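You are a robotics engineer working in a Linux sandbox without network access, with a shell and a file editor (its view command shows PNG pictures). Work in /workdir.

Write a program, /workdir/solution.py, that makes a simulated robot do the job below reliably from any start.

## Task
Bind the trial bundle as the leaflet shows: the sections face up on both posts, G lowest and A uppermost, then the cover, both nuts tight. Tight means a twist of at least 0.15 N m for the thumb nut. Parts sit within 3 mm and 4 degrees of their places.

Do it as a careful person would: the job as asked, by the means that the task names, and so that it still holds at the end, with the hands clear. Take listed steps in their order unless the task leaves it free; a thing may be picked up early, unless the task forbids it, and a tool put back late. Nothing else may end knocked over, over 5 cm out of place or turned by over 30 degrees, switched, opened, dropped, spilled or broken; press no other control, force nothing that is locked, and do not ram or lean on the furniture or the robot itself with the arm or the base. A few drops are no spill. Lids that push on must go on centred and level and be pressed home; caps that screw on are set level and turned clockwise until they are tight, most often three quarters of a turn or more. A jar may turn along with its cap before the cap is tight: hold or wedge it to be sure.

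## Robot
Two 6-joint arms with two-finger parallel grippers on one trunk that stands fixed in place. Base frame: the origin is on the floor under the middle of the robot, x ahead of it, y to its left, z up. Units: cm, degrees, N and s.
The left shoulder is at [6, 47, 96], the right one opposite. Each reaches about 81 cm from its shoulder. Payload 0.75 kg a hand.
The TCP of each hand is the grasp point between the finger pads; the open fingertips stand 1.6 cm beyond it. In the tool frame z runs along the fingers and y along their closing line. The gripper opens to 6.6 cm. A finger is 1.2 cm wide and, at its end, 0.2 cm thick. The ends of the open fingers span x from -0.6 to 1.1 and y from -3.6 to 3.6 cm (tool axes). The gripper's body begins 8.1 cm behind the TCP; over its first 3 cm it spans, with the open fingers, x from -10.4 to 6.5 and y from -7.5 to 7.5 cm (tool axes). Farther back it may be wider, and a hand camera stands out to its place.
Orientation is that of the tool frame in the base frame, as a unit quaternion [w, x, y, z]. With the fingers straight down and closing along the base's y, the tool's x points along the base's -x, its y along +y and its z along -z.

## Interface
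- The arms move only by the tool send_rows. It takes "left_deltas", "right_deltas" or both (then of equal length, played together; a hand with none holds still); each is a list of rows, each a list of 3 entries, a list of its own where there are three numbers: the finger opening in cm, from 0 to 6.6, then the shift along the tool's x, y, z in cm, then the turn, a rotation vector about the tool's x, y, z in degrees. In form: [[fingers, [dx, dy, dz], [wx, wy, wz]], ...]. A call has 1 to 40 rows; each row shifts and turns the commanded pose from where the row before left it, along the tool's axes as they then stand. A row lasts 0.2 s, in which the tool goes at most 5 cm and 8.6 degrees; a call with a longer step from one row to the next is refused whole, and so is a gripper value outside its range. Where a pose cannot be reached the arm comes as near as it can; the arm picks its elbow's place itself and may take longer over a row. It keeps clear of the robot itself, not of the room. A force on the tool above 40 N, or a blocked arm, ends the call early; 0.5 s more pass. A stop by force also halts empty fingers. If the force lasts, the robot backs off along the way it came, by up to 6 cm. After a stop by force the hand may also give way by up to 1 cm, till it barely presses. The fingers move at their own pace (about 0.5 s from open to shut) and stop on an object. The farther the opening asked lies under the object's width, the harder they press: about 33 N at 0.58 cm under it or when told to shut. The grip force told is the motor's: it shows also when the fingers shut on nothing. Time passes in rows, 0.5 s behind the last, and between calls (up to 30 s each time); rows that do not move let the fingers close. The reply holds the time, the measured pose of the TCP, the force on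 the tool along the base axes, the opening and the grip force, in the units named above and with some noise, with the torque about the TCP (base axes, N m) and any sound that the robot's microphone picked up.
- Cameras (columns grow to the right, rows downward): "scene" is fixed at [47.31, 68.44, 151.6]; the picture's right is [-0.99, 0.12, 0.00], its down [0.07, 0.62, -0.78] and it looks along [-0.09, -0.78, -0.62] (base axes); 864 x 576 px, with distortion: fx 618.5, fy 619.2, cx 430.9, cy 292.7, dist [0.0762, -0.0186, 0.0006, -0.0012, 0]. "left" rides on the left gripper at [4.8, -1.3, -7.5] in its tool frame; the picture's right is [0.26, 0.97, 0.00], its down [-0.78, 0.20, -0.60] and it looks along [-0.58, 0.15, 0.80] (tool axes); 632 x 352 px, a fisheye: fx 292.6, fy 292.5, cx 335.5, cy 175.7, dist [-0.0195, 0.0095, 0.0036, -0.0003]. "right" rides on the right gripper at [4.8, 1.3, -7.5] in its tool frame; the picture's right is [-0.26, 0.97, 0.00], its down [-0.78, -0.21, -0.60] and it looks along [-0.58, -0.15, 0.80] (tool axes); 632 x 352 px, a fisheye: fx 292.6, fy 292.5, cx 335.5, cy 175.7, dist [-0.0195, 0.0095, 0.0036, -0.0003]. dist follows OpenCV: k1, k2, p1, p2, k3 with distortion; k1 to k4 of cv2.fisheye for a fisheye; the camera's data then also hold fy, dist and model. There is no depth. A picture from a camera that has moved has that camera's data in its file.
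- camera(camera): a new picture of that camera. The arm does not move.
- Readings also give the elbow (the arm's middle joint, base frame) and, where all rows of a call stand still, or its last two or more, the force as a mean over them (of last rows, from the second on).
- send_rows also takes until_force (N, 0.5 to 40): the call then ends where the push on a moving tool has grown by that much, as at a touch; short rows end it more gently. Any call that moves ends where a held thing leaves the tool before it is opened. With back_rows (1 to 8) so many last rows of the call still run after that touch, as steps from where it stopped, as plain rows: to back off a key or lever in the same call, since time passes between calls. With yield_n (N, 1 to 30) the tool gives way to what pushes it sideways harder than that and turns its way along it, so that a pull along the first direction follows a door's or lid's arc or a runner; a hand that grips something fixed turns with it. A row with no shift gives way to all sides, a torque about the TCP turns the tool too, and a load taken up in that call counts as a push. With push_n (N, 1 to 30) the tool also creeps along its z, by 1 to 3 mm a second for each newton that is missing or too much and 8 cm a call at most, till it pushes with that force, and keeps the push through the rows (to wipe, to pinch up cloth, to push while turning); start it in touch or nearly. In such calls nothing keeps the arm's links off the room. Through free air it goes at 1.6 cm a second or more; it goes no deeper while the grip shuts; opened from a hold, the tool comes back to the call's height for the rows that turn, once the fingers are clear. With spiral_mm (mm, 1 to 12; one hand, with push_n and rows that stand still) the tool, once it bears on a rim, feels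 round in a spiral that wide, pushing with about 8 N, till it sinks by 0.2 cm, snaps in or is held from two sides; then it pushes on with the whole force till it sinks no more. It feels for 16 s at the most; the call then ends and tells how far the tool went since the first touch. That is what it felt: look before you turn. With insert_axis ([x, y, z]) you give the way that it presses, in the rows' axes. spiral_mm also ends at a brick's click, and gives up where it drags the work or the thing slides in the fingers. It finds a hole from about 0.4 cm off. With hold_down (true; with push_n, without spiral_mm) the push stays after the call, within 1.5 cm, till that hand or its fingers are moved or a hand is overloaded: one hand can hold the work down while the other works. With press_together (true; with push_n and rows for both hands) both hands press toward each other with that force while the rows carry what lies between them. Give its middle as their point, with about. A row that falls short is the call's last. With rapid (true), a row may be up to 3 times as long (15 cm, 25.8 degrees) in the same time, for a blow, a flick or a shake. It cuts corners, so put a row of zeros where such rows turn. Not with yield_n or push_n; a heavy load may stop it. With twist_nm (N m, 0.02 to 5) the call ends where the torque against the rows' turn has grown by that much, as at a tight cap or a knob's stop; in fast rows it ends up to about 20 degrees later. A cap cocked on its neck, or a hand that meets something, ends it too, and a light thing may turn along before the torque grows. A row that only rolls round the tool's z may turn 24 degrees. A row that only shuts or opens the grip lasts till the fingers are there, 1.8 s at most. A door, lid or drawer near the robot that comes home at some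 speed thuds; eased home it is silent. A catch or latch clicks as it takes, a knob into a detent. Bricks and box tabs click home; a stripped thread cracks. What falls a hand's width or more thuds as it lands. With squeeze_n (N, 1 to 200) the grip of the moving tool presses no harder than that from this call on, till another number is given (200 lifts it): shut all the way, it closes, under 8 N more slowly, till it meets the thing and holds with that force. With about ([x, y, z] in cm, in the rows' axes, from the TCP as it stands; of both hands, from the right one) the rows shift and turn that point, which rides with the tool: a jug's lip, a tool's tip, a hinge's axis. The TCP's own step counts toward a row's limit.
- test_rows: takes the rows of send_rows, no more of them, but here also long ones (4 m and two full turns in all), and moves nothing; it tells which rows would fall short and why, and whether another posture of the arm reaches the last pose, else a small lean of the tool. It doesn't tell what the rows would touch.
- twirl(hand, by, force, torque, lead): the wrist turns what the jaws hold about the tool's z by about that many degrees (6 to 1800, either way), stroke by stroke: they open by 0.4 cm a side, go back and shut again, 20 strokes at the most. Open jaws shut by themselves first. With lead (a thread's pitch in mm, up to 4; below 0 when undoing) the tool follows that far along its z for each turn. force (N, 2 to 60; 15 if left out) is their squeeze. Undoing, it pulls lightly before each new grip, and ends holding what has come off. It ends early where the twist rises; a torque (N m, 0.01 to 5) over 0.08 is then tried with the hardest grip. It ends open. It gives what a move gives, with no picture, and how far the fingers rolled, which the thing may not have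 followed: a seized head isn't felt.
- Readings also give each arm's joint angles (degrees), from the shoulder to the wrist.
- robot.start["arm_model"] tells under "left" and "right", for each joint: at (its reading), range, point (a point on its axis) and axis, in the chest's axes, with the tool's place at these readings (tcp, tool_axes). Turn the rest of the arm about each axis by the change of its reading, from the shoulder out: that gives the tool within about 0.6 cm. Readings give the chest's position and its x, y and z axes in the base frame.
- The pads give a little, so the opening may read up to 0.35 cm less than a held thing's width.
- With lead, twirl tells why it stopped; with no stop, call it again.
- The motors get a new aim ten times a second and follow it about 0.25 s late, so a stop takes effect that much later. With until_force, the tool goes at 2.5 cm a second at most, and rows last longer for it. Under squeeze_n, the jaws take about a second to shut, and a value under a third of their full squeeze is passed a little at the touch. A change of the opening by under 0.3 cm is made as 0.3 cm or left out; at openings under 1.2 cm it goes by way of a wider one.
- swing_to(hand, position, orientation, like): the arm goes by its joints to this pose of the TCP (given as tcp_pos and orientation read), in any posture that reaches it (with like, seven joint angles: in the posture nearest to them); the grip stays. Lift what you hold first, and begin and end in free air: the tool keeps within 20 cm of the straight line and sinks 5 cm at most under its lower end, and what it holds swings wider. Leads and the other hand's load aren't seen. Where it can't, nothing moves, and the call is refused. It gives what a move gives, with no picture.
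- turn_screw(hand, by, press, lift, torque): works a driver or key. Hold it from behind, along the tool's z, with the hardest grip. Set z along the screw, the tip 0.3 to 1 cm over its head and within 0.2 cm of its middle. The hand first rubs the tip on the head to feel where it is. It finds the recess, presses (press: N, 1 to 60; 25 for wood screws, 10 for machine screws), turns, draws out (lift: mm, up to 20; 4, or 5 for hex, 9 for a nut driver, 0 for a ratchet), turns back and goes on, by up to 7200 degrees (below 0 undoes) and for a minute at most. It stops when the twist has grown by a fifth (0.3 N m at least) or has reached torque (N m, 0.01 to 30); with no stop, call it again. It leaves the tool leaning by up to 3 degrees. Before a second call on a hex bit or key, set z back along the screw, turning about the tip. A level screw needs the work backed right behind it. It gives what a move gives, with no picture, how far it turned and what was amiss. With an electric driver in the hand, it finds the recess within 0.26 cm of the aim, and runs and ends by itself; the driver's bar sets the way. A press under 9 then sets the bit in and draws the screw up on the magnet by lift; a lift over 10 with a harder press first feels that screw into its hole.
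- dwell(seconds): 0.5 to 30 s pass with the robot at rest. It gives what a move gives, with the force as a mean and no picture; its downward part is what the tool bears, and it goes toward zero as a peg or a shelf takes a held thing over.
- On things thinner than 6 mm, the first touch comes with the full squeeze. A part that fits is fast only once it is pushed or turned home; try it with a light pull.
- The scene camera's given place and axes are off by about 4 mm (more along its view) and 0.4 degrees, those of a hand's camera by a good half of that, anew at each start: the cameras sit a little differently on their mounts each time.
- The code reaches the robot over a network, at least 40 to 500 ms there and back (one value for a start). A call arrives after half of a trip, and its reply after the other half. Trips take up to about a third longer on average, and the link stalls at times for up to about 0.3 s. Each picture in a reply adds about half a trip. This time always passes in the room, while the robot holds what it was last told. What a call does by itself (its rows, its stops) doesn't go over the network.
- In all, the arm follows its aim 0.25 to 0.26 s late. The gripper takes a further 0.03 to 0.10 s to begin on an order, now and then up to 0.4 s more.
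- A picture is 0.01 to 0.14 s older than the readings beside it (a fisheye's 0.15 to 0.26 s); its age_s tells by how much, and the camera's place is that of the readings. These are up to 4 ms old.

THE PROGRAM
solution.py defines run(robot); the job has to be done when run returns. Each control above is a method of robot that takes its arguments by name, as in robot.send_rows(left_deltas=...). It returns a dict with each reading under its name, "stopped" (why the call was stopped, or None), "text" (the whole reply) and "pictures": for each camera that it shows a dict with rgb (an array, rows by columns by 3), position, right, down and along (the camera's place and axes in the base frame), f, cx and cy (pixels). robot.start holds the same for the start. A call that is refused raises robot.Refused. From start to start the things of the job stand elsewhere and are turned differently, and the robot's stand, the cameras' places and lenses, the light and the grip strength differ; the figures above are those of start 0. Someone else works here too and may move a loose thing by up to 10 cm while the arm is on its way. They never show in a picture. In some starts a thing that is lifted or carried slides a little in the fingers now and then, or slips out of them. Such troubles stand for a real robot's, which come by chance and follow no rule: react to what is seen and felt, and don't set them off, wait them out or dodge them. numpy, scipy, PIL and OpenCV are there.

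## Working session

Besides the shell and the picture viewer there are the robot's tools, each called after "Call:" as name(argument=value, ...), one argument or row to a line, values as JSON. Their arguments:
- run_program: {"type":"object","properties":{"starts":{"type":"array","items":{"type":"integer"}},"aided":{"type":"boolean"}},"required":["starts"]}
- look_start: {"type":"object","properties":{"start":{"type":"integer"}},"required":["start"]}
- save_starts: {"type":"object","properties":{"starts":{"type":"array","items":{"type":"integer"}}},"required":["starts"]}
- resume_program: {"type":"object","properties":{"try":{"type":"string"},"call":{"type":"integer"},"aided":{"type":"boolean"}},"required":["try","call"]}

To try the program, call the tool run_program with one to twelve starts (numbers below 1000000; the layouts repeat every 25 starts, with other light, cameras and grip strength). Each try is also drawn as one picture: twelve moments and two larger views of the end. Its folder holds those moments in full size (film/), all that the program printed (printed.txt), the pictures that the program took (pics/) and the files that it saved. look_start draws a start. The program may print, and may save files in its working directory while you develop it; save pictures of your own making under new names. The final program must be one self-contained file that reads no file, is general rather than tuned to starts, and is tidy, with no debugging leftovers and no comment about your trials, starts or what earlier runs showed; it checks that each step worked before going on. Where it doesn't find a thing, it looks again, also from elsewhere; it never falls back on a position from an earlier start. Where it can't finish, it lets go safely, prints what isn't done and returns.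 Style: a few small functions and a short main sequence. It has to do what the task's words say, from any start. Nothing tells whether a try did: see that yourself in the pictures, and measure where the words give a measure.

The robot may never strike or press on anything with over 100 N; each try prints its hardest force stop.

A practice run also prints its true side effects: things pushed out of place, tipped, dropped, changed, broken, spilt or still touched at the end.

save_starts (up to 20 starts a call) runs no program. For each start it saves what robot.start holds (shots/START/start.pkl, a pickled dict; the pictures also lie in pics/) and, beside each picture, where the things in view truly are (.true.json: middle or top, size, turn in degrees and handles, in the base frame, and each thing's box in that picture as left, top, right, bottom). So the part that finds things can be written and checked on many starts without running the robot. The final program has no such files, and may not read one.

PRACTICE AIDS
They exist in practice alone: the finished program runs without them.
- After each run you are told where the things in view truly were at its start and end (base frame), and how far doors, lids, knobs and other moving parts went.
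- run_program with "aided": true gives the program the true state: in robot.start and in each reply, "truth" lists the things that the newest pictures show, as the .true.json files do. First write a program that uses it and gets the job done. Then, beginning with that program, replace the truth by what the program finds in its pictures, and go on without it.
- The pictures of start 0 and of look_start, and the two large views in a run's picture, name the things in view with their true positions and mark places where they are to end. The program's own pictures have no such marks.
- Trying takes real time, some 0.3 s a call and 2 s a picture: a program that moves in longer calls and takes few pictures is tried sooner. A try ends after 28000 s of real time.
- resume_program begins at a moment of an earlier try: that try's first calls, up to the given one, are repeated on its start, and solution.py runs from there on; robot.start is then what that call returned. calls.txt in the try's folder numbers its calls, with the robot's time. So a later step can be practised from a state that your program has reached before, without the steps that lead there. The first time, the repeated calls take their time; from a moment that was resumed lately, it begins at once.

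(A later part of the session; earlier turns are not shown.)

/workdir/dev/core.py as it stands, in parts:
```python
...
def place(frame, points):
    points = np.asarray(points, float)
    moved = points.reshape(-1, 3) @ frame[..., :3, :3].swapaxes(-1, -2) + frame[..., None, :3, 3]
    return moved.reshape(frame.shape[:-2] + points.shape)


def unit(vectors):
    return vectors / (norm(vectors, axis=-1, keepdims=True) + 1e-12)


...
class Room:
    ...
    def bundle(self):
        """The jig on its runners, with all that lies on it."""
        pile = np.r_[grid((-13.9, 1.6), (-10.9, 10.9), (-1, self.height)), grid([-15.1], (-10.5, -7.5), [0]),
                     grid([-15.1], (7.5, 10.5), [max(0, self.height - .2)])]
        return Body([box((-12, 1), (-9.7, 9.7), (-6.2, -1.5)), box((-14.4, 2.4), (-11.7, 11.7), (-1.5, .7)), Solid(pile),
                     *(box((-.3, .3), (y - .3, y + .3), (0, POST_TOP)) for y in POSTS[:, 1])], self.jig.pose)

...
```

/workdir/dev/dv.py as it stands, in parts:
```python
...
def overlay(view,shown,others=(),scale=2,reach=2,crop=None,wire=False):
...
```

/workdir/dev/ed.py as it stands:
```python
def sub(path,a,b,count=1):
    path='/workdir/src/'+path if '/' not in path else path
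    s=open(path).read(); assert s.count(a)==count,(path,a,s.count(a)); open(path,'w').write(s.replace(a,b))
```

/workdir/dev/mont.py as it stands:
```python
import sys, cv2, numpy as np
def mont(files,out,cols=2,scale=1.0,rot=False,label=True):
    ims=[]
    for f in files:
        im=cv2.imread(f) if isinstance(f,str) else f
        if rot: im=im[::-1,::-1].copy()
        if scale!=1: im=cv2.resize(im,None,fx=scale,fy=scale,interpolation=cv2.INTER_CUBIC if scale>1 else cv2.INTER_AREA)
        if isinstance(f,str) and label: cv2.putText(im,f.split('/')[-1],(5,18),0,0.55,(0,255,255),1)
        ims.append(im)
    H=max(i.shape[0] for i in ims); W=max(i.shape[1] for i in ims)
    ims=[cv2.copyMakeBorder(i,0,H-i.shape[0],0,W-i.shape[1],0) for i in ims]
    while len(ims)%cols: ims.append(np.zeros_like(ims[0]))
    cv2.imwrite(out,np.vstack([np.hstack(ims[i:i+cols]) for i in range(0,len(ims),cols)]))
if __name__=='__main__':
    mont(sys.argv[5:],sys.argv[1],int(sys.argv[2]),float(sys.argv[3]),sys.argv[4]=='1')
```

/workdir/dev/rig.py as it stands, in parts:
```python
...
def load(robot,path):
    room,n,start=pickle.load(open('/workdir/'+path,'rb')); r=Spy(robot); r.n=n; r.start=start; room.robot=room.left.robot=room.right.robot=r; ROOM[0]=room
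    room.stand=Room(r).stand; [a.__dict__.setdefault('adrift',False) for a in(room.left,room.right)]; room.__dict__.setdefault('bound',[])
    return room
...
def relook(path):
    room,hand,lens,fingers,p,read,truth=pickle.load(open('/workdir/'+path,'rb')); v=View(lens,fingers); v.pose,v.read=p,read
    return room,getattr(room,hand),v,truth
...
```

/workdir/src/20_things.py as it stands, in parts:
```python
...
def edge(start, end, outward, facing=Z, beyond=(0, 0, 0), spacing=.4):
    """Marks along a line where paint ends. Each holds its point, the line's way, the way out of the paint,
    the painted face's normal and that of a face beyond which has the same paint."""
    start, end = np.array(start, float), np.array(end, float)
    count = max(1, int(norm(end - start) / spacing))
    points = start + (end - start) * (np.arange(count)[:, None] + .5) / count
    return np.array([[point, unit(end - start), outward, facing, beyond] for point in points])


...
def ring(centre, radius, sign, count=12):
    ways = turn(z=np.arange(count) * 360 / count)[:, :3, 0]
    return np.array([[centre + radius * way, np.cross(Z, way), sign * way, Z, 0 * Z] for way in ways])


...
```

```bash
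cd /workdir; cat src/70_plates.py
```

```text
# ---------------------------------------------------------------- the sections and the cover

FLAT = pose(np.array([Y, Z, X]).T)  # the tool on a plate: fingers toward the holes, pads on its faces
LET_GO = 2.  # the fingers open this much wider than a plate to leave it
APPROACH = shift(z=[[0], [-2], [-4.5]])
HOVER = shift(-6.5, 0, 4)  # over a standing plate and before its face, which the hand's camera then sees


def on_posts(room, plate, height):
    """A plate's pose with its holes on the posts' axes, so far over their tips. It slopes down to the holes: more
    once they are on, and more where the wrist has to stay over the robot's stand."""
    least = np.interp(room.jig.pose[0, 3], (45, 50), (7, 3))
    middle, pitch = shift(z=plate.thickness / 2), np.interp(height, (-1.2, -.4), (min(9.4, 4 + 2.6 / plate.thickness), least))
    return room.jig.pose @ shift(z=POST_TOP + height) @ middle @ turn(y=pitch) @ middle


def depth(room):
    """How far a plate's holes are taken down the posts before it is let go."""
    return max(-1.7, room.height + .3 - POST_TOP)


def way_out(room, plate, tools):
    """For each grasp: two poses by which the opened fingers, as a ramp, let the tab edge down and leave it."""
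    slope = tools[:, 1, 2] / tools[:, 0, 2]
    rim = shift(plate.front, tools[:, 1, 3] - slope * (tools[:, 0, 3] - plate.front), room.height + 2)
    ramp = turn(z=np.degrees(np.arctan(slope))) @ turn(y=40) @ shift(.3 - .8 * abs(slope), 0, (plate.thickness + LET_GO) / 2)
    return room.jig.pose @ rim @ ramp @ FLAT @ turn(z=180 * (tools[:, 2, 1] < 0)) @ shift(z=[[0], [-6]])


def grasps(room, plate):
    """Poses of the tool on the plate's tab edge, and for each what it costs the right arm to lay the plate by it."""
    offset, slant, flip = (cases := grid(spread(9, 1.5), spread(60, 10), (0, 180)))[abs(cases @ [4, 1, 0]) <= 50].T
    tools = shift(plate.front + 1.3, offset, -plate.thickness / 2) @ turn(z=slant) @ FLAT @ turn(z=flip)
    poses = np.r_[[on_posts(room, plate, height) @ tools for height in (3, depth(room))], way_out(room, plate, tools)]
    joints = room.right.solve(poses)
    clear = gaps(room.right, joints, [room.table, room.stand, *(sorter.hull() for sorter in room.sorters)], 2.7)
    clear = clear.min(-1).reshape(len(poses), -1).min(0)
    body, tips = (distances(place(poses[:2], outline(solids)), [room.bundle()]).min((0, 2))
                  for solids in (LINKS[2], fingers(plate.thickness)))
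    costs = (3 * room.right.strain(joints).max(0) + abs(offset) / 3 + np.maximum(abs(slant) / 40, (slant / 36) ** 2)
             + (2.5 - clear).clip(0) - 2 * tips.clip(None, 0))
    return tools, np.where((clear > .7) & (body > 1.3), costs, np.inf)


def extractions(room, arm, plate, tools):
    """For each grasp: the plate's pose once that arm has drawn it out of its sorter, and what that costs."""
    (aside, swing), part = grid(spread(15, 3), spread(30, 10)).T, np.c_[[.3, .65, 1]]
    rise = 5.5 + part * (12 + 11 * abs(np.sin(np.radians(swing))))
    ways = plate.pose @ shift(-rise, part * aside) @ turn(z=part * swing)
    costs = arm.strain(arm.solve(ways[:, :, None] @ tools)).max(0) + (abs(aside) / 10 + abs(swing) / 15)[:, None]
    joints = arm.solve(plate.pose @ np.array([[np.eye(4)], [shift(-5.5)], [HOVER]]) @ tools)
    others = [other for sorter in room.sorters for other in (sorter, *sorter.plates) if other is not plate]
    clear = gaps(arm, joints[0], [room.table, room.stand, *others], 3.4).min(-1) > .4
    return ways[-1, costs.argmin(0)], np.where(clear, costs.min(0) + arm.strain(joints).max(0), np.inf)


def hands_apart(tool, tools):
    """How far a hand at each of these poses, or on its way there, stays from one that holds at the given pose."""
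    return distances(place(tools @ APPROACH, outline(gripper(4))), [Body(gripper(3), tool)])[..., 0].min(0)


def plan_pick(room, plate):
    """Which arm takes the plate out, by which grasp and to where. The right one lays it, after a handover if need be."""
    tools, laying = grasps(room, plate)
    arm, (ends, costs), usable = room.right, extractions(room, room.right, plate, tools), np.isfinite(laying)
    costs += laying
    if costs.min() > laying.min() + 3:
        left_ends, left_costs = extractions(room, room.left, plate, tools)
        for i in np.flatnonzero(np.isfinite(left_costs)):
            apart = hands_apart(tools[i], tools[usable]) > 2
            left_costs[i] += abs(tools[i, 1, 3]) / 6 + laying[usable][apart].min(initial=np.inf)
        if np.isfinite(left_costs.min()):
            arm, ends, costs = room.left, left_ends, left_costs
    if np.isinf(costs.min()):
        raise Unfinished(f"no arm can bring {plate.name} to the posts")
    return arm, tools[costs.argmin()], ends[costs.argmin()]


def refind(room, sorter):
    """Look at a sorter from the front, wherever it has gone."""
    tried = []
    for _ in range(3):
        if matched(fit_sorter(front_view(room, sorter, 42, tried, 8), sorter, 11), 50):
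            return
    raise Unfinished("a sorter is no longer in sight")


def clasp(arm, plate):
    """Shut the fingers on a plate; tell whether they hold one of its thickness."""
    arm.grip(0)
    if -.25 < arm.width - plate.thickness < .15 and arm.width > EMPTY:
        arm.held, arm.in_hand = plate, inv(arm.tool) @ plate.pose
    return arm.held is plate


def see_standing(view, sorter, plate):
    """Find a plate that has shifted in its slot."""
    others, foot = [sorter, *(other for other in sorter.plates if other is not plate)], plate.pose
    motions = about(foot, (0, -.8), spread(5, .5), spread(1, .5), [0], spread(12, 3), spread(9, 4.5))
    plate.pose = search(view, [plate], motions, others, .4)[0] @ foot
    met = fit(view, [plate], {plate: within(.7, 3)}, others)
    print("standing", plate.name, met[0], twist(inv(foot) @ plate.pose))
    if not matched(met, 40):
        plate.pose = foot
    return matched(met, 40)


def take_out(room, plate):
    """Draw a plate out of its sorter; give the arm that holds it."""
    sorter, shifted = next(sorter for sorter in room.sorters if plate in sorter.plates), False
    for attempt in range(6):
        arm, tool, end = plan_pick(room, plate)
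        end = inv(plate.pose) @ end
        before = plate.pose  # dbg
        park(room, room.other(arm))
        arm.grip(6.6)
        travel(room, arm, arm.solve(plate.pose @ HOVER @ tool))
        view = arm.look()
        found = shifted and see_standing(view, sorter, plate)
        if not found:
            met = fit_sorter(view, sorter, 1)
            print("hover", plate.name, arm.hand, met.ravel(), twist(inv(before) @ plate.pose))
            found = matched(met, 30) or (attempt and met[:, 1].sum() < 60)
        if not found:
            refind(room, sorter)
            shifted = attempt > 0
            continue
        start, shifted = plate.pose, True
        arm.grip(3.4)
        arm.glide(start @ shift(-5.5) @ tool)
        with suppress(Dropped):
            if arm.close_in(start @ tool, 3.3, .3) < 1 and clasp(arm, plate):
                arm.glide(start @ shift(-5.5) @ tool, .35)
                arm.glide(start @ end @ tool, .5)
                sorter.plates.remove(plate)
                return arm
        plate.pose = start
        arm.grip(3.4)
        arm.glide(shift(z=6) @ arm.tool)
    raise Unfinished(f"{plate.name} can't be taken")


def see_held(view, arm, others):
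    """Find in a picture how a plate lies between the pads: as is believed, or else shifted and bent down or up."""
    plate, tool, pads, tries = arm.held, arm.tool, place(inv(arm.in_hand), .5 * Z), []
    plate.pose = believed = tool @ arm.in_hand @ shift(z=pads[2] + plate.thickness / 2)
    view.adapt(plate, others)
    for pitch in None, 0, 4, -4, 8, -8:
        plate.pose = believed
        if pitch is not None:
            motions = about(believed @ shift(*pads), spread(3, .5), spread(3, .5), [0], [0], [pitch], spread(15, 2.5))
            plate.pose = search(view, [plate], motions, others)[0] @ believed
        met = fit(view, [plate], {plate: within((1, 1, .12), (2, 4, 4), pads)}, others)
        tries.append((met[0, 0] + 8 * (pitch is None), met, plate.pose))
        if matched(met, 50, .8):
            break
    _, met, found = max(tries, key=lambda entry: entry[0])
    print("held", plate.name, met[0], twist(inv(tool @ arm.in_hand) @ found), len(tries))
    if matched(met, 50):
        arm.in_hand = inv(tool) @ found
    plate.pose = tool @ arm.in_hand
    return matched(met, 50)


def taking_grasps(room, plate):
    """The few best grasps that the left hand leaves free for the right one, and their costs."""
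    tools, costs = grasps(room, plate)
    costs[hands_apart(inv(room.left.in_hand), tools) < 1.3] = np.inf
    best = np.argsort(costs)[:8]
    return tools[best], costs[best]


def meeting(room, plate):
    """A posture of the left arm that offers its plate where the right one can take it."""
    left, right, random = room.left, room.right, np.random.default_rng(0)
    tools, costs = taking_grasps(room, plate)
    x, y, z, yaw, swing, lean = random.uniform([22, -22, 104, -180, -50, -20], [48, 22, 120, 180, 50, 20], (8000, 6)).T
    poses = shift(x, y, z) @ turn(z=yaw) @ UPRIGHT @ turn(z=swing) @ turn(y=lean) @ shift(-plate.front)
    giving, which = left.solve(poses @ inv(left.in_hand)), random.integers(4, size=len(poses))
    taking = right.solve(poses @ tools[which] @ APPROACH)
    costs = (costs[which] + 2 * left.strain(giving) + right.strain(taking).sum(0) + abs(lean) / 60
             + norm(giving - left.joints, axis=1) / 200 + abs(taking[0, :, 3]) / 300)
    for i in np.argsort(costs)[:min(200, np.isfinite(costs).sum())]:
        giver = [Body(solids, frame) for solids, frame in zip(LINKS, left.links(giving[i]))]
        if gaps(left, giving[i], room.obstacles(left)).min() > 2 and gaps(right, taking[:, i], giver, 4).min() > 1.3:
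            return giving[i]
    raise Unfinished(f"no place to hand {plate.name} over")


def hand_over(room, plate):
    left, right, tried = room.left, room.right, []
    travel(room, left, meeting(room, plate))
    right.grip(6.6)
    for _ in range(3):
        tried.append(viewpoint(room, right, [plate], 24, tried, screens=left.bodies()))
        travel(room, right, tried[-1])
        if see_held(right.look(), left, left.bodies()):
            break
    else:
        raise Unfinished(f"{plate.name} is not in the left hand")
    tools, costs = taking_grasps(room, plate)
    joints = right.solve(plate.pose @ tools @ APPROACH)
    clear = gaps(right, joints, left.bodies(), 4).reshape(len(joints), len(tools), -1).min((0, 2)) > .8
    costs = np.where(clear, costs + 2 * right.strain(joints).max(0), np.inf)
    if np.isinf(costs.min()):
        raise Unfinished(f"the right hand can't get at {plate.name}")
    tool = plate.pose @ tools[costs.argmin()]
    right.grip(4)
    travel(room, right, joints[-1, costs.argmin()])
    right.close_in(tool, 3.3)
    if not clasp(right, plate):
        raise Unfinished(f"the right hand missed {plate.name}")
    left.held = None
    left.grip(3)
    left.glide(left.tool @ shift(z=-7))
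    left.grip(6.6)
    park(room, left)


def look_again(arm, first):
    """A new picture from a camera that hasn't been moved since the first one was registered."""
    view = arm.look()
    view.pose = first.pose @ inv(arm.camera(first.read, arm.errors)) @ view.pose
    return view


def watch_posts(room, plate, tried):
    """Bring the plate over the posts and the left camera to a new place where it sees both; give its picture of the jig."""
    left, right = room.left, room.right
    ghost = copy(plate)
    ghost.pose = on_posts(room, plate, 1)
    hand = [Body(solids, frame) for solids, frame in zip(LINKS, right.links(right.solve(ghost.pose @ inv(right.in_hand))))]
    left.grip(6.6)
    for _ in range(4):
        travel(room, right, right.solve(shift(-4, -6) @ on_posts(room, plate, 16) @ inv(right.in_hand)))
        waiting = [*right.bodies(), plate]
        tried.append(viewpoint(room, left, [ghost, room.posts, room.stack[-1]], 16, tried, [ghost, *hand], 4, hand + waiting, cone=53))
        travel(room, left, tried[-1])
        view = left.look()
        if register(room, view, 3, waiting):
            left.calibrate(view)
            travel(room, right, right.solve(shift(-1.5) @ on_posts(room, plate, 2) @ inv(right.in_hand)))
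            if see_held(look_again(left, view), right, right.bodies()):
                return view
    raise Unfinished(f"{plate.name} is not seen over the posts")


def thread(room, plate, first):
    """Guide the plate's holes onto the posts by sight, and well down them; tell whether they went on."""
    arm = room.right

    def holes():
        if not any(see_held(look_again(room.left, first), arm, arm.bodies()) for _ in range(3)):
            raise Unfinished(f"{plate.name} is not in the right hand")
        print("holes", (place(inv(room.jig.pose) @ plate.pose, POSTS - plate.thickness * Z) - POSTS - POST_TOP * Z).ravel())
        return place(inv(room.jig.pose) @ plate.pose, POSTS - plate.thickness * Z) - POSTS - POST_TOP * Z

    def tool_at(height, x=0., y=0.):
        return shift(x, y) @ on_posts(room, plate, height) @ inv(arm.in_hand)

    for sweep in 0, .12, .24:
        for _ in range(3):
            arm.settle(tool_at(.5), .08, point=arm.in_hand[:3, 3])
            if arm.halt or norm(holes()[:, :2], axis=1).max() < .14:
                break
        if arm.halt:
            break
        path = [tool_at(.3 - i / 20, sweep * np.cos(i * np.pi / 4), sweep * np.sin(i * np.pi / 4)) for i in range(17)]
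        arm.follow(arm.solve(np.array([*path, tool_at(-1.2)])), .06)
        height = holes()[:, 2].max()
        if height < -.55:
            arm.follow([arm.solve(shift(z=min(0, depth(room) - height)) @ arm.tool)], .06)
            if holes()[:, 2].max() < -.8:
                return True
        sight = first.pose[:3, 3] - place(room.jig.pose, POST_TOP * Z)
        first.pose = shift(*-sight * (height + .1).clip(-.15, .4) / sight[2]) @ first.pose
    arm.glide(tool_at(3), .2)
    return False


def lies_flat(room, plate, first):
    view, screens = look_again(room.left, first), room.right.bodies()
    plate.pose = rest = room.jig.pose @ shift(z=room.height + plate.thickness)
    view.adapt(plate, screens)
    met = fit(view, [plate], {plate: within((.05, .05, .5), 2)}, screens)
    miss, plate.pose = twist(inv(rest) @ plate.pose), rest
    print("lies", met[0], miss)
    return matched(met, 50) and norm(miss[:2]) < .6 and miss[2] < .4


def press_down(room, spot):
    """Rub and push a plate that hangs on the posts down with the shut fingertips."""
    arm, away = room.right, room.right.joints
    tools = spot @ pinch(*grid(np.arange(0, 360, 15), spread(40, 10)).T)
    tool = tools[np.argmin(effort(arm, arm.solve(tools)) + tools[:, 2, 2] + 9 * (room_around(room, arm, tools) < 1))]
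    over = shift(z=POST_TOP + 2 - room.height) @ tool
    travel(room, arm, arm.solve(over))
    arm.grip(0)
    arm.follow(arm.solve(between(arm.tool, shift(z=-.5) @ tool, 4)), .15, until_force=10)
    arm.rub_down(15)
    arm.glide(over)
    travel(room, arm, away)


def leave_flat(room, plate, first):
    """Let the threaded plate down, and see to it that it lies flat."""
    arm = room.right
    arm.held = None
    for tool, wider in zip(way_out(room, plate, inv(arm.in_hand)[None])[:, 0], (LET_GO, LET_GO + .8)):
        arm.grip(plate.thickness + wider)
        arm.glide(tool, .4)
    spots = [(-.4, 0), (0, -1.5), (0, 1.5), (-1.5, 0)]
    while not lies_flat(room, plate, first):
        if not spots:
            raise Unfinished(f"{plate.name} doesn't lie flat on the posts")
        press_down(room, plate.pose @ shift(*spots.pop(0)))


def lay(room, plate):
    if take_out(room, plate) is room.left:
        hand_over(room, plate)
    tried = []
    while not thread(room, plate, first := watch_posts(room, plate, tried)):
        if len(tried) > 4:
            raise Unfinished(f"{plate.name} doesn't go onto the posts")
    leave_flat(room, plate, first)
    room.stack.append(plate)
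```

```bash
cd /workdir; cat dev/rig.py; cat dev/nl1.py; cat dev/build.sh; ls -la /tmp/nl*.pkl
```

```text
"""dev harness: checkpoints, timing, view log"""
from d2 import *
import time, os, traceback, gzip, copy as _copy
ROOM=[None]
def log(*a):
    if not ROOM[0]: return print(*a)
    with open('log.txt','a') as o: print(*a,file=o)
class Spy:
    """counts calls so that checkpoints can be resumed"""
    def __init__(s,robot): s._r=robot; s.n=0; s.start=robot.start; s.Refused=robot.Refused; s.truth=robot.start.get('truth')
    def __getattr__(s,k):
        f=getattr(s._r,k)
        def g(**kw):
            s.n+=1; r=f(**kw)
            if r.get('truth'): s.truth=r['truth']
            if r.get('stopped') and 'spiral_mm' in kw: log('  RUB',s.n,r['stopped'][30:70],r['text'].split('first touch:')[-1][:22].strip())
            elif r.get('stopped'): print('  STOP',s.n,k,r['stopped'][:70]); log('  STOP',s.n,k,r['stopped'],[(t['name'][:9],t['centre'],t['tilt']) for t in s.truth or []])
            if 'heard' in r.get('text','') or 'sound' in r.get('text',''): log('  SOUND',s.n,[l for l in r['text'].split('\n') if 'heard' in l or 'sound' in l])
            with open('replies.txt','a') as o: o.write(f'#{s.n} {sys._getframe(1).f_code.co_name}<{sys._getframe(2).f_code.co_name}<{sys._getframe(3).f_code.co_name} {k} {({a:(len(b) if "deltas" in a else b) for a,b in kw.items()})}\n{r.get("text")}\n')
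            return r
        return g
def bare(room,f):
    r=room.robot; keep=[(a,a.reply) for a in(room.left,room.right)]
    room.robot=room.left.robot=room.right.robot=None
    for a,rep in keep: a.reply={k:v for k,v in rep.items() if k!='pictures'}
    try: f(r)
    finally: room.robot=room.left.robot=room.right.robot=r
def save(room,tag):
    bare(room,lambda r:pickle.dump((room,r.n,r.start),open(f'ck_{tag}.pkl','wb')))
    log(f'== {tag} at call {room.robot.n} cpu {time.process_time():.0f}')
def begin(robot):
    ROOM[0]=Room(Spy(robot)); return ROOM[0]
def load(robot,path):
    room,n,start=pickle.load(open('/workdir/'+path,'rb')); r=Spy(robot); r.n=n; r.start=start; room.robot=room.left.robot=room.right.robot=r; ROOM[0]=room
    room.stand=Room(r).stand; [a.__dict__.setdefault('adrift',False) for a in(room.left,room.right)]; room.__dict__.setdefault('bound',[])
    return room
_look=core.Arm.look
def look(arm):
    v=_look(arm); room=ROOM[0]
    bare(room,lambda r:pickle.dump((room,arm.hand,v.lens,v.fingers,v.pose,v.read,r.truth),open(f'look{r.n:03d}.pkl','wb')))
    return v
core.Arm.look=look
def relook(path):
    room,hand,lens,fingers,p,read,truth=pickle.load(open('/workdir/'+path,'rb')); v=View(lens,fingers); v.pose,v.read=p,read
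    return room,getattr(room,hand),v,truth
_fit=core.fit
def logged(view,shown,free,others=(),*a):
    met=_fit(view,shown,free,others,*a); views=[view]
    if ROOM[0] and sys._getframe(1).f_code.co_name!='see_nut': cv2.imwrite(f'fit{ROOM[0].robot.n:03d}_{sys._getframe(1).f_code.co_name}.jpg',overlay(views[0],shown,others,scale=1.5 if views[0].fingers else 1),[cv2.IMWRITE_JPEG_QUALITY,88])
    return met
core.fit=logged
NAMES=dict(zip(['costs','exhibits','letters','reports','statements','orders','pleadings','front'],[e[0] for e in STACK]))
def true_of(name):
    T=ROOM[0].robot.truth if ROOM[0] else None
    for t in T or []:
        n=t['name'].split()[0]
        if NAMES.get(n,n)==name: return t
def true_holes(plate):
    t,b=true_of(plate.name),true_of('back')
    if not(t and b): return ''
    a=np.radians(t['yaw']+90); L=(6.2 if plate.name=='cover' else 6.9); k=np.radians(t['tilt'])
    d=np.array(t['centre'])+L*np.array([np.cos(a)*np.cos(k),np.sin(a),-np.sin(k)])-b['centre']-[6.2,0,2.7+plate.thickness/2]
    return f"true {d} yaw {t['yaw']+90:.0f} tilt {t['tilt']}"
QUIET=['settle','lag']
def true_nuts():
    return ' '.join(f"T{t['centre'][:2]}{t['foot_top_z']} y{t['yaw']:.0f} t{t['tilt']}" for t in (ROOM[0].robot.truth if ROOM[0] else None) or [] if t['name'].startswith('thumb') and norm(np.array(t['centre'])-ROOM[0].right.tool[:3,3])<7)
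def _print(*a,**k):
    if a[0] in QUIET:
        with open('quiet.txt','a') as o: print(ROOM[0].robot.n,*a,file=o)
        return
    if a[0]=='held' and a[4]==1 and abs(a[3][:3]).max()<.5 and abs(a[3][3:]).max()<2.5 and a[2][0]>.7*a[2][1]: return
    if a[0] in('holes','lies'):
        p=[p for p in ROOM[0].plates if p not in ROOM[0].stack][0]; a=(*a,true_holes(p))
    if a[0] in('nut','over','down','seat','stroke'): a=(*a,true_nuts())
    log(ROOM[0].robot.n if ROOM[0] else '',*a)
core.print=_print
"""index of looks at loose / held nuts with truth"""
import sys,glob,re,pickle,numpy as np; sys.path.insert(0,'/workdir/dev')
from rig import *
O=[]
for d in sorted(sum((glob.glob(f'runs/{r}_start*') for r in sys.argv[1:]),[])):
    if not os.path.exists(d+'/replies.txt'): continue
    for n,f in re.findall(r'#(\d+) look<look<(find_nut|pick_nut|seat_nut|rest_nut) camera',open(d+'/replies.txt').read()):
        t=pickle.load(open(f'{d}/look{int(n):03d}.pkl','rb'))[-1]
        O.append((d,int(n),f,[(x['centre'],x['tilt'],x['yaw']) for x in t or [] if x['name'].startswith('thumb')]))
pickle.dump(O,open('/tmp/nl1.pkl','wb')); print(len(O))
import collections; S=collections.defaultdict(list)
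for d,n,f,T in O:
    for c,t,y in T:
        if t>40: S[d[5:],t].append(f'{n}{f[0]}')
for k,v in S.items(): print(k,*v)
#!/bin/bash
cd /workdir && cat src/[0-9]*.py > dev/core.py
-rw-r--r-- 1 agent agent 91473 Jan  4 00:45 /tmp/nl1.pkl
```

```bash
cd /workdir; python3 - <<'E'
import sys; sys.path.insert(0,'dev')
from ed import sub
sub('src/20_things.py','''    return np.array([[point, unit(end - start), outward, facing, beyond] for point in points])''','''    return np.stack(np.broadcast_arrays(points, unit(end - start), outward, facing, beyond), 1)''')
sub('src/20_things.py','''    return np.array([[centre + radius * way, np.cross(Z, way), sign * way, Z, 0 * Z] for way in ways])''','''    return np.stack(np.broadcast_arrays(centre + radius * ways, np.cross(Z, ways), sign * ways, Z, 0 * Z), 1)''')
E
dev/build.sh; python3 dev/nl4.py | cut -c1-150 | head -16; (time timeout 550 python3 dev/nl3.py) 2>&1 | tail -5
```

```text
1 0.05945158004760742
0 0.5567333698272705
         467316 function calls in 0.557 seconds

   Ordered by: cumulative time
   List reduced from 233 to 14 due to restriction <14>

   ncalls  tottime  percall  cumtime  percall filename:lineno(function)
        1    0.001    0.001    0.557    0.557 /workdir/dev/core.py:1354(nuts_in)
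        1    0.000    0.000    0.493    0.493 /workdir/dev/core.py:1342(see_nut)
       25    0.000    0.000    0.490    0.020 /workdir/dev/rig.py:47(logged)
       25    0.007    0.000    0.489    0.020 /workdir/dev/core.py:371(fit)
      150    0.022    0.000    0.389    0.003 /workdir/dev/core.py:332(crossings)
      150    0.004    0.000    0.313    0.002 /workdir/dev/core.py:313(marks)
      150    0.005    0.000    0.180    0.001 /workdir/dev/core.py:206(marks_for)
      300    0.012    0.000    0.162    0.001 /workdir/dev/core.py:178(marks_for)
259

real	5m20.534s
user	9m36.173s
sys	0m4.255s
```

```bash
cd /workdir; cat > dev/nl5.py <<'E'
import pickle,numpy as np
R=pickle.load(open('/tmp/nl3.pkl','rb'))
print(len(R))
def best(r): 
    i=np.argmax([2*f-s for f,s,_ in r]); return r[i]
rows=[]
for d,n,f,t,H in R:
    B=[best(h) for h in H]; sc=[2*b[0]-b[1] for b in B]
    rows.append((t,d,n,f,sc,[f'{b[0]}/{b[1]}' for b in B]))
up=[r for r in rows if 0<=r[0]<40]
print('upright',len(up))
m=np.array([r[4] for r in up]); print('margin up-head pct',np.percentile(m[:,0]-m[:,1],[0,2,5,10,25,50,75]),'up-rim',np.percentile(m[:,0]-m[:,2],[0,2,5,10,25,50,75]))
for r in sorted(up,key=lambda r:r[4][0]-max(r[4][1:]))[:14]: print(*r)
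print('others')
for r in rows:
    if r[0]>=40: print(*r)
print('false',sum(r[0]<0 for r in rows))
for r in sorted([r for r in rows if r[0]<0],key=lambda r:-max(r[4]))[:8]: print(*r)
E
python3 dev/nl5.py | sed 's/np.int64//g'
```

```text
239
upright 189
margin up-head pct [-12.    -4.24  -3.2    0.    10.    18.    22.  ] up-rim [-10.    -3.24   1.    11.    18.    27.    36.  ]
0 048_start302 448 f [(32), (44), (21)] ['43/54', '49/54', '36/51']
0 049_start515 432 f [(17), (19), (27)] ['22/27', '23/27', '31/35']
0 050_start527 539 f [(28), (35), (25)] ['40/52', '44/53', '38/51']
0 050_start538 510 f [(20), (21), (27)] ['20/20', '21/21', '29/31']
0 049_start519 423 f [(34), (40), (21)] ['44/54', '47/54', '36/51']
0 050_start536 612 f [(25), (22), (31)] ['26/27', '23/24', '34/37']
0 048_start319 451 f [(34), (39), (21)] ['43/52', '46/53', '35/49']
0 048_start316 474 f [(50), (54), (17)] ['52/54', '54/54', '34/51']
0 049_start508 453 f [(45), (49), (25)] ['49/53', '51/53', '37/49']
0 049_start516 454 f [(49), (53), (22)] ['51/53', '53/53', '47/72']
0 049_start519 599 f [(50), (54), (27)] ['52/54', '54/54', '38/49']
32 049_start519 735 f [(22), (14), (26)] ['38/54', '32/50', '40/54']
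0 050_start529 542 f [(44), (48), (14)] ['49/54', '51/54', '33/52']
0 050_start544 552 f [(44), (48), (25)] ['49/54', '51/54', '38/51']
others
180 040_start20 623 p [(32), (52), (33)] ['43/54', '53/54', '46/59']
180 040_start20 626 p [(18), (52), (15)] ['35/52', '53/54', '37/59']
90 048_start316 488 p [(-10), (-2), (9)] ['22/54', '26/54', '30/51']
90 048_start316 609 f [(-4), (-8), (31)] ['22/48', '23/54', '40/49']
90 048_start316 615 f [(0), (2), (49)] ['27/54', '28/54', '49/49']
90 048_start316 618 f [(47), (27), (40)] ['50/53', '38/49', '47/54']
90 048_start316 622 p [(-14), (-10), (21)] ['20/54', '22/54', '35/49']
90 048_start316 626 f [(-2), (-4), (29)] ['26/54', '25/54', '39/49']
90 048_start316 632 f [(-4), (6), (49)] ['25/54', '30/54', '49/49']
90 048_start316 635 f [(49), (31), (45)] ['51/53', '40/49', '49/53']
90 048_start316 639 p [(-14), (-8), (9)] ['20/54', '23/54', '29/49']
90 048_start316 643 f [(0), (-2), (49)] ['27/54', '26/54', '49/49']
90 048_start316 649 f [(0), (6), (49)] ['27/54', '30/54', '49/49']
90 048_start316 652 f [(47), (32), (43)] ['50/53', '41/50', '48/53']
90 048_start316 656 p [(-16), (-4), (11)] ['19/54', '25/54', '30/49']
90 048_start316 660 f [(0), (-8), (37)] ['27/54', '23/54', '43/49']
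90 048_start316 666 f [(2), (4), (49)] ['28/54', '29/54', '49/49']
90 048_start316 669 f [(49), (32), (45)] ['51/53', '41/50', '49/53']
90 048_start316 673 p [(-12), (-2), (29)] ['21/54', '26/54', '39/49']
90 048_start316 677 f [(-2), (0), (43)] ['26/54', '27/54', '46/49']
90 048_start316 683 f [(10), (2), (47)] ['32/54', '28/54', '48/49']
90 048_start316 686 f [(45), (30), (43)] ['49/53', '40/50', '48/53']
90 048_start316 690 p [(-6), (-6), (35)] ['24/54', '24/54', '43/51']
90 048_start316 694 f [(2), (-2), (45)] ['28/54', '26/54', '47/49']
90 048_start316 700 f [(-4), (8), (49)] ['25/54', '31/54', '49/49']
90 048_start316 703 f [(46), (30), (43)] ['50/54', '40/50', '48/53']
90 048_start316 707 p [(-14), (-2), (28)] ['20/54', '26/54', '43/58']
90 048_start316 711 f [(-6), (0), (41)] ['24/54', '27/54', '45/49']
90 048_start316 717 f [(2), (6), (47)] ['28/54', '30/54', '48/49']
90 048_start316 720 f [(43), (28), (47)] ['48/53', '39/50', '50/53']
90 048_start316 724 p [(-16), (-4), (33)] ['19/54', '25/54', '41/49']
90 048_start316 728 f [(2), (2), (49)] ['28/54', '28/54', '49/49']
90 048_start316 734 f [(2), (10), (49)] ['28/54', '32/54', '49/49']
90 048_start316 737 f [(48), (28), (47)] ['51/54', '39/50', '50/53']
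90 048_start316 741 p [(-16), (-2), (39)] ['19/54', '26/54', '44/49']
180 048_start320 490 f [(18), (19), (26)] ['18/18', '19/19', '26/26']
180 048_start320 494 p [(28), (52), (12)] ['42/56', '55/58', '33/54']
180 048_start320 515 p [(24), (48), (20)] ['39/54', '51/54', '34/48']
180 048_start320 530 f [(12), (44), (18)] ['34/56', '50/56', '37/56']
180 048_start320 647 f [(18), (49), (26)] ['36/54', '49/49', '39/52']
180 048_start320 656 f [(9), (33), (18)] ['20/31', '34/35', '28/38']
180 048_start320 660 p [(28), (50), (15)] ['40/52', '51/52', '32/49']
180 050_start529 702 p [(24), (33), (21)] ['34/44', '39/45', '38/55']
180 050_start529 706 p [(6), (52), (12)] ['30/54', '53/54', '36/60']
180 050_start529 711 f [(8), (49), (24)] ['31/54', '50/51', '39/54']
180 050_start529 719 f [(30), (48), (38)] ['42/54', '51/54', '48/58']
180 050_start529 724 p [(6), (54), (13)] ['30/54', '54/54', '31/49']
180 050_start529 729 f [(10), (51), (22)] ['32/54', '51/51', '37/52']
180 050_start529 737 f [(38), (50), (41)] ['46/54', '52/54', '50/59']
180 050_start529 742 p [(26), (54), (7)] ['40/54', '54/54', '33/59']
false 0
```

```bash
cd /workdir; cat >> dev/nl5.py <<'E'
print('-----')
up=[r for r in up if r[3]=='p']; m=np.array([r[4] for r in up]); print(len(up),'margin up-head pct',np.percentile(m[:,0]-m[:,1],[0,2,5,10,25,50,75]),'up-rim',np.percentile(m[:,0]-m[:,2],[0,2,5,10,25,50,75]), 'score',np.percentile(m[:,0],[0,2,5,10,25,50,75]))
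for r in sorted(up,key=lambda r:r[4][0]-max(r[4][1:]))[:6]: print(*r)
E
python3 dev/nl5.py | sed 's/np.int64//g' | sed -n '/-----/,$p'; cat dev/f.sh; cat dev/d2.py | head -40
```

```text
-----
99 margin up-head pct [ 6.    7.96  8.   10.   15.   19.   25.  ] up-rim [ 1.  17.8 21.  25.  29.  36.  41. ] score [30.   33.92 40.   43.8  46.5  52.   54.  ]
0 050_start526 646 p [(30), (8), (29)] ['41/52', '30/52', '39/49']
0 048_start320 534 p [(44), (38), (19)] ['49/54', '46/54', '34/49']
0 049_start524 456 p [(34), (27), (13)] ['41/48', '40/53', '31/49']
0 049_start501 582 p [(50), (42), (18)] ['52/54', '48/54', '35/52']
0 050_start526 621 p [(32), (24), (19)] ['43/54', '39/54', '34/49']
0 050_start537 596 p [(39), (31), (12)] ['45/51', '42/53', '31/50']
#!/bin/bash
# f.sh run start : compact log
grep -v '^  File\|^    \|Traceback\|^$\|^core' /workdir/runs/$1_start$2/log.txt | tr -s ' ' | sed 's/\[ /[/g; s/ \]/]/g' | sed -E 's/^([0-9]+ stroke [0-9]+) .* ([0-9]+:[^ ]+ (SLIP )?T.*)/\1 \2/; s/(\.[0-9]{2})[0-9]+/\1/g' | cut -c1-${3:-130}
import sys; sys.path.insert(0,'/workdir/dev')
from core import *
import core, pickle, glob
from cam import loadpic
from mont import mont
np.set_printoptions(precision=2,suppress=True,linewidth=200)
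def overlay(view,shown,others=(),scale=2,reach=2,crop=None,wire=(),gamma=1):
    im=cv2.resize(view.lens['rgb'][:,:,::-1],None,fx=scale,fy=scale,interpolation=cv2.INTER_CUBIC)
    if gamma!=1: im=(255*(im/255)**gamma).astype(np.uint8)
    for b in shown:
        pts,n,miss,w=crossings(view,b,[*shown,*others],reach)
        if not len(pts): continue
        px=view.project(pts)
        for p,nn,m,ww in zip(px,n,miss,w):
            c=(0,255,0) if ww>0 and abs(m)<1.2 else (0,0,255)
            cv2.circle(im,tuple(np.round(((p+.5)*scale-.5)*16).astype(int)),14,c,-1,cv2.LINE_AA,4)
    for b in wire:
        for s in b.solids:
            px=(view.project(place(b.pose,s.points))+.5)*scale-.5
            cv2.polylines(im,[cv2.convexHull(px.astype(np.int32))],True,(255,255,0),1)
    if crop is not None:
        c=((view.project(np.array([crop[0]]))[0])*scale).astype(int); h=crop[1]
        im=cv2.copyMakeBorder(im,h,h,h,h,0); c=np.clip(c,0,np.array(im.shape[1::-1])-2*h); im=im[c[1]:c[1]+2*h,c[0]:c[0]+2*h]
    return im
class Fake:
    def __init__(s,n): s.start=pickle.load(open(f'/workdir/shots/{n}/start.pkl','rb'))
```

```bash
cd /workdir; cat > dev/nl6.py <<'E'
import sys; sys.path.insert(0,'/workdir/dev')
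from rig import *
core.print=lambda *a:None
R=pickle.load(open('/tmp/nl3.pkl','rb')); I=[]
for d,n,f,t,H in R:
    if f=='p' and (d,n) in [('048_start316',488),('048_start316',622),('048_start316',639),('048_start316',741),('050_start529',702),('050_start529',706),('050_start526',646),('048_start320',534)]:
        room,arm,view,truth=relook(f'runs/{d}/look{n:03d}.pkl')
        fo,s,p=max(sum(H,[]),key=lambda r:2*r[0]-r[1]); nut=Nut(p); print(d,n,fo,s,p[:3,2],p[:3,3],[(t['centre'],t['yaw']) for t in truth if t['name'].startswith('thumb')])
        I.append(overlay(view,[nut],[room.bundle()],scale=3,crop=(place(p,.7*Z),130)))
cv2.imwrite('view/a.png',np.vstack([np.hstack(I[:4]),np.hstack(I[4:8])]))
E
python3 dev/nl6.py
```

```text
048_start316 488 30 51 [0.06 1.   0.  ] [30.14 -9.35 75.15] [([26.9, -19.9, 74.6], -21.0), ([29.9, -9.2, 75.1], 166.0)]
048_start316 488 51 51 [ 0. -0.  1.] [ 27.26 -19.5   73.99] [([26.9, -19.9, 74.6], -21.0), ([29.9, -9.2, 75.1], 166.0)]
048_start316 622 35 49 [ 0.17  0.99 -0.  ] [29.9  -9.52 75.08] [([49.7, -24.0, 84.9], -18.0), ([29.9, -9.2, 75.1], 166.0)]
048_start316 639 29 49 [ 0.15  0.99 -0.  ] [29.94 -9.55 75.09] [([49.7, -24.0, 84.9], -18.0), ([29.9, -9.2, 75.1], 166.0)]
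048_start316 741 44 49 [ 0.21  0.98 -0.  ] [29.96 -9.53 75.12] [([49.7, -24.0, 84.9], -18.0), ([29.9, -9.2, 75.1], 166.0)]
048_start320 534 49 54 [-0.  0.  1.] [ 37.53 -31.57  73.95] [([37.0, -14.6, 85.0], 180.0), ([37.7, -31.5, 74.6], -2.0)]
050_start526 646 41 52 [-0. -0.  1.] [ 47.04 -25.29  84.25] [([46.5, -25.0, 85.0], 122.0), ([37.8, -30.5, 74.6], -178.0)]
050_start529 702 39 45 [ 0.  0. -1.] [ 29.07 -18.33  75.3 ] [([49.7, -24.1, 84.9], -114.0), ([28.8, -17.9, 74.6], -88.0)]
050_start529 706 53 54 [ 0. -0. -1.] [ 28.89 -18.36  75.23] [([49.7, -24.1, 84.9], -114.0), ([28.8, -17.9, 74.6], -88.0)]
```

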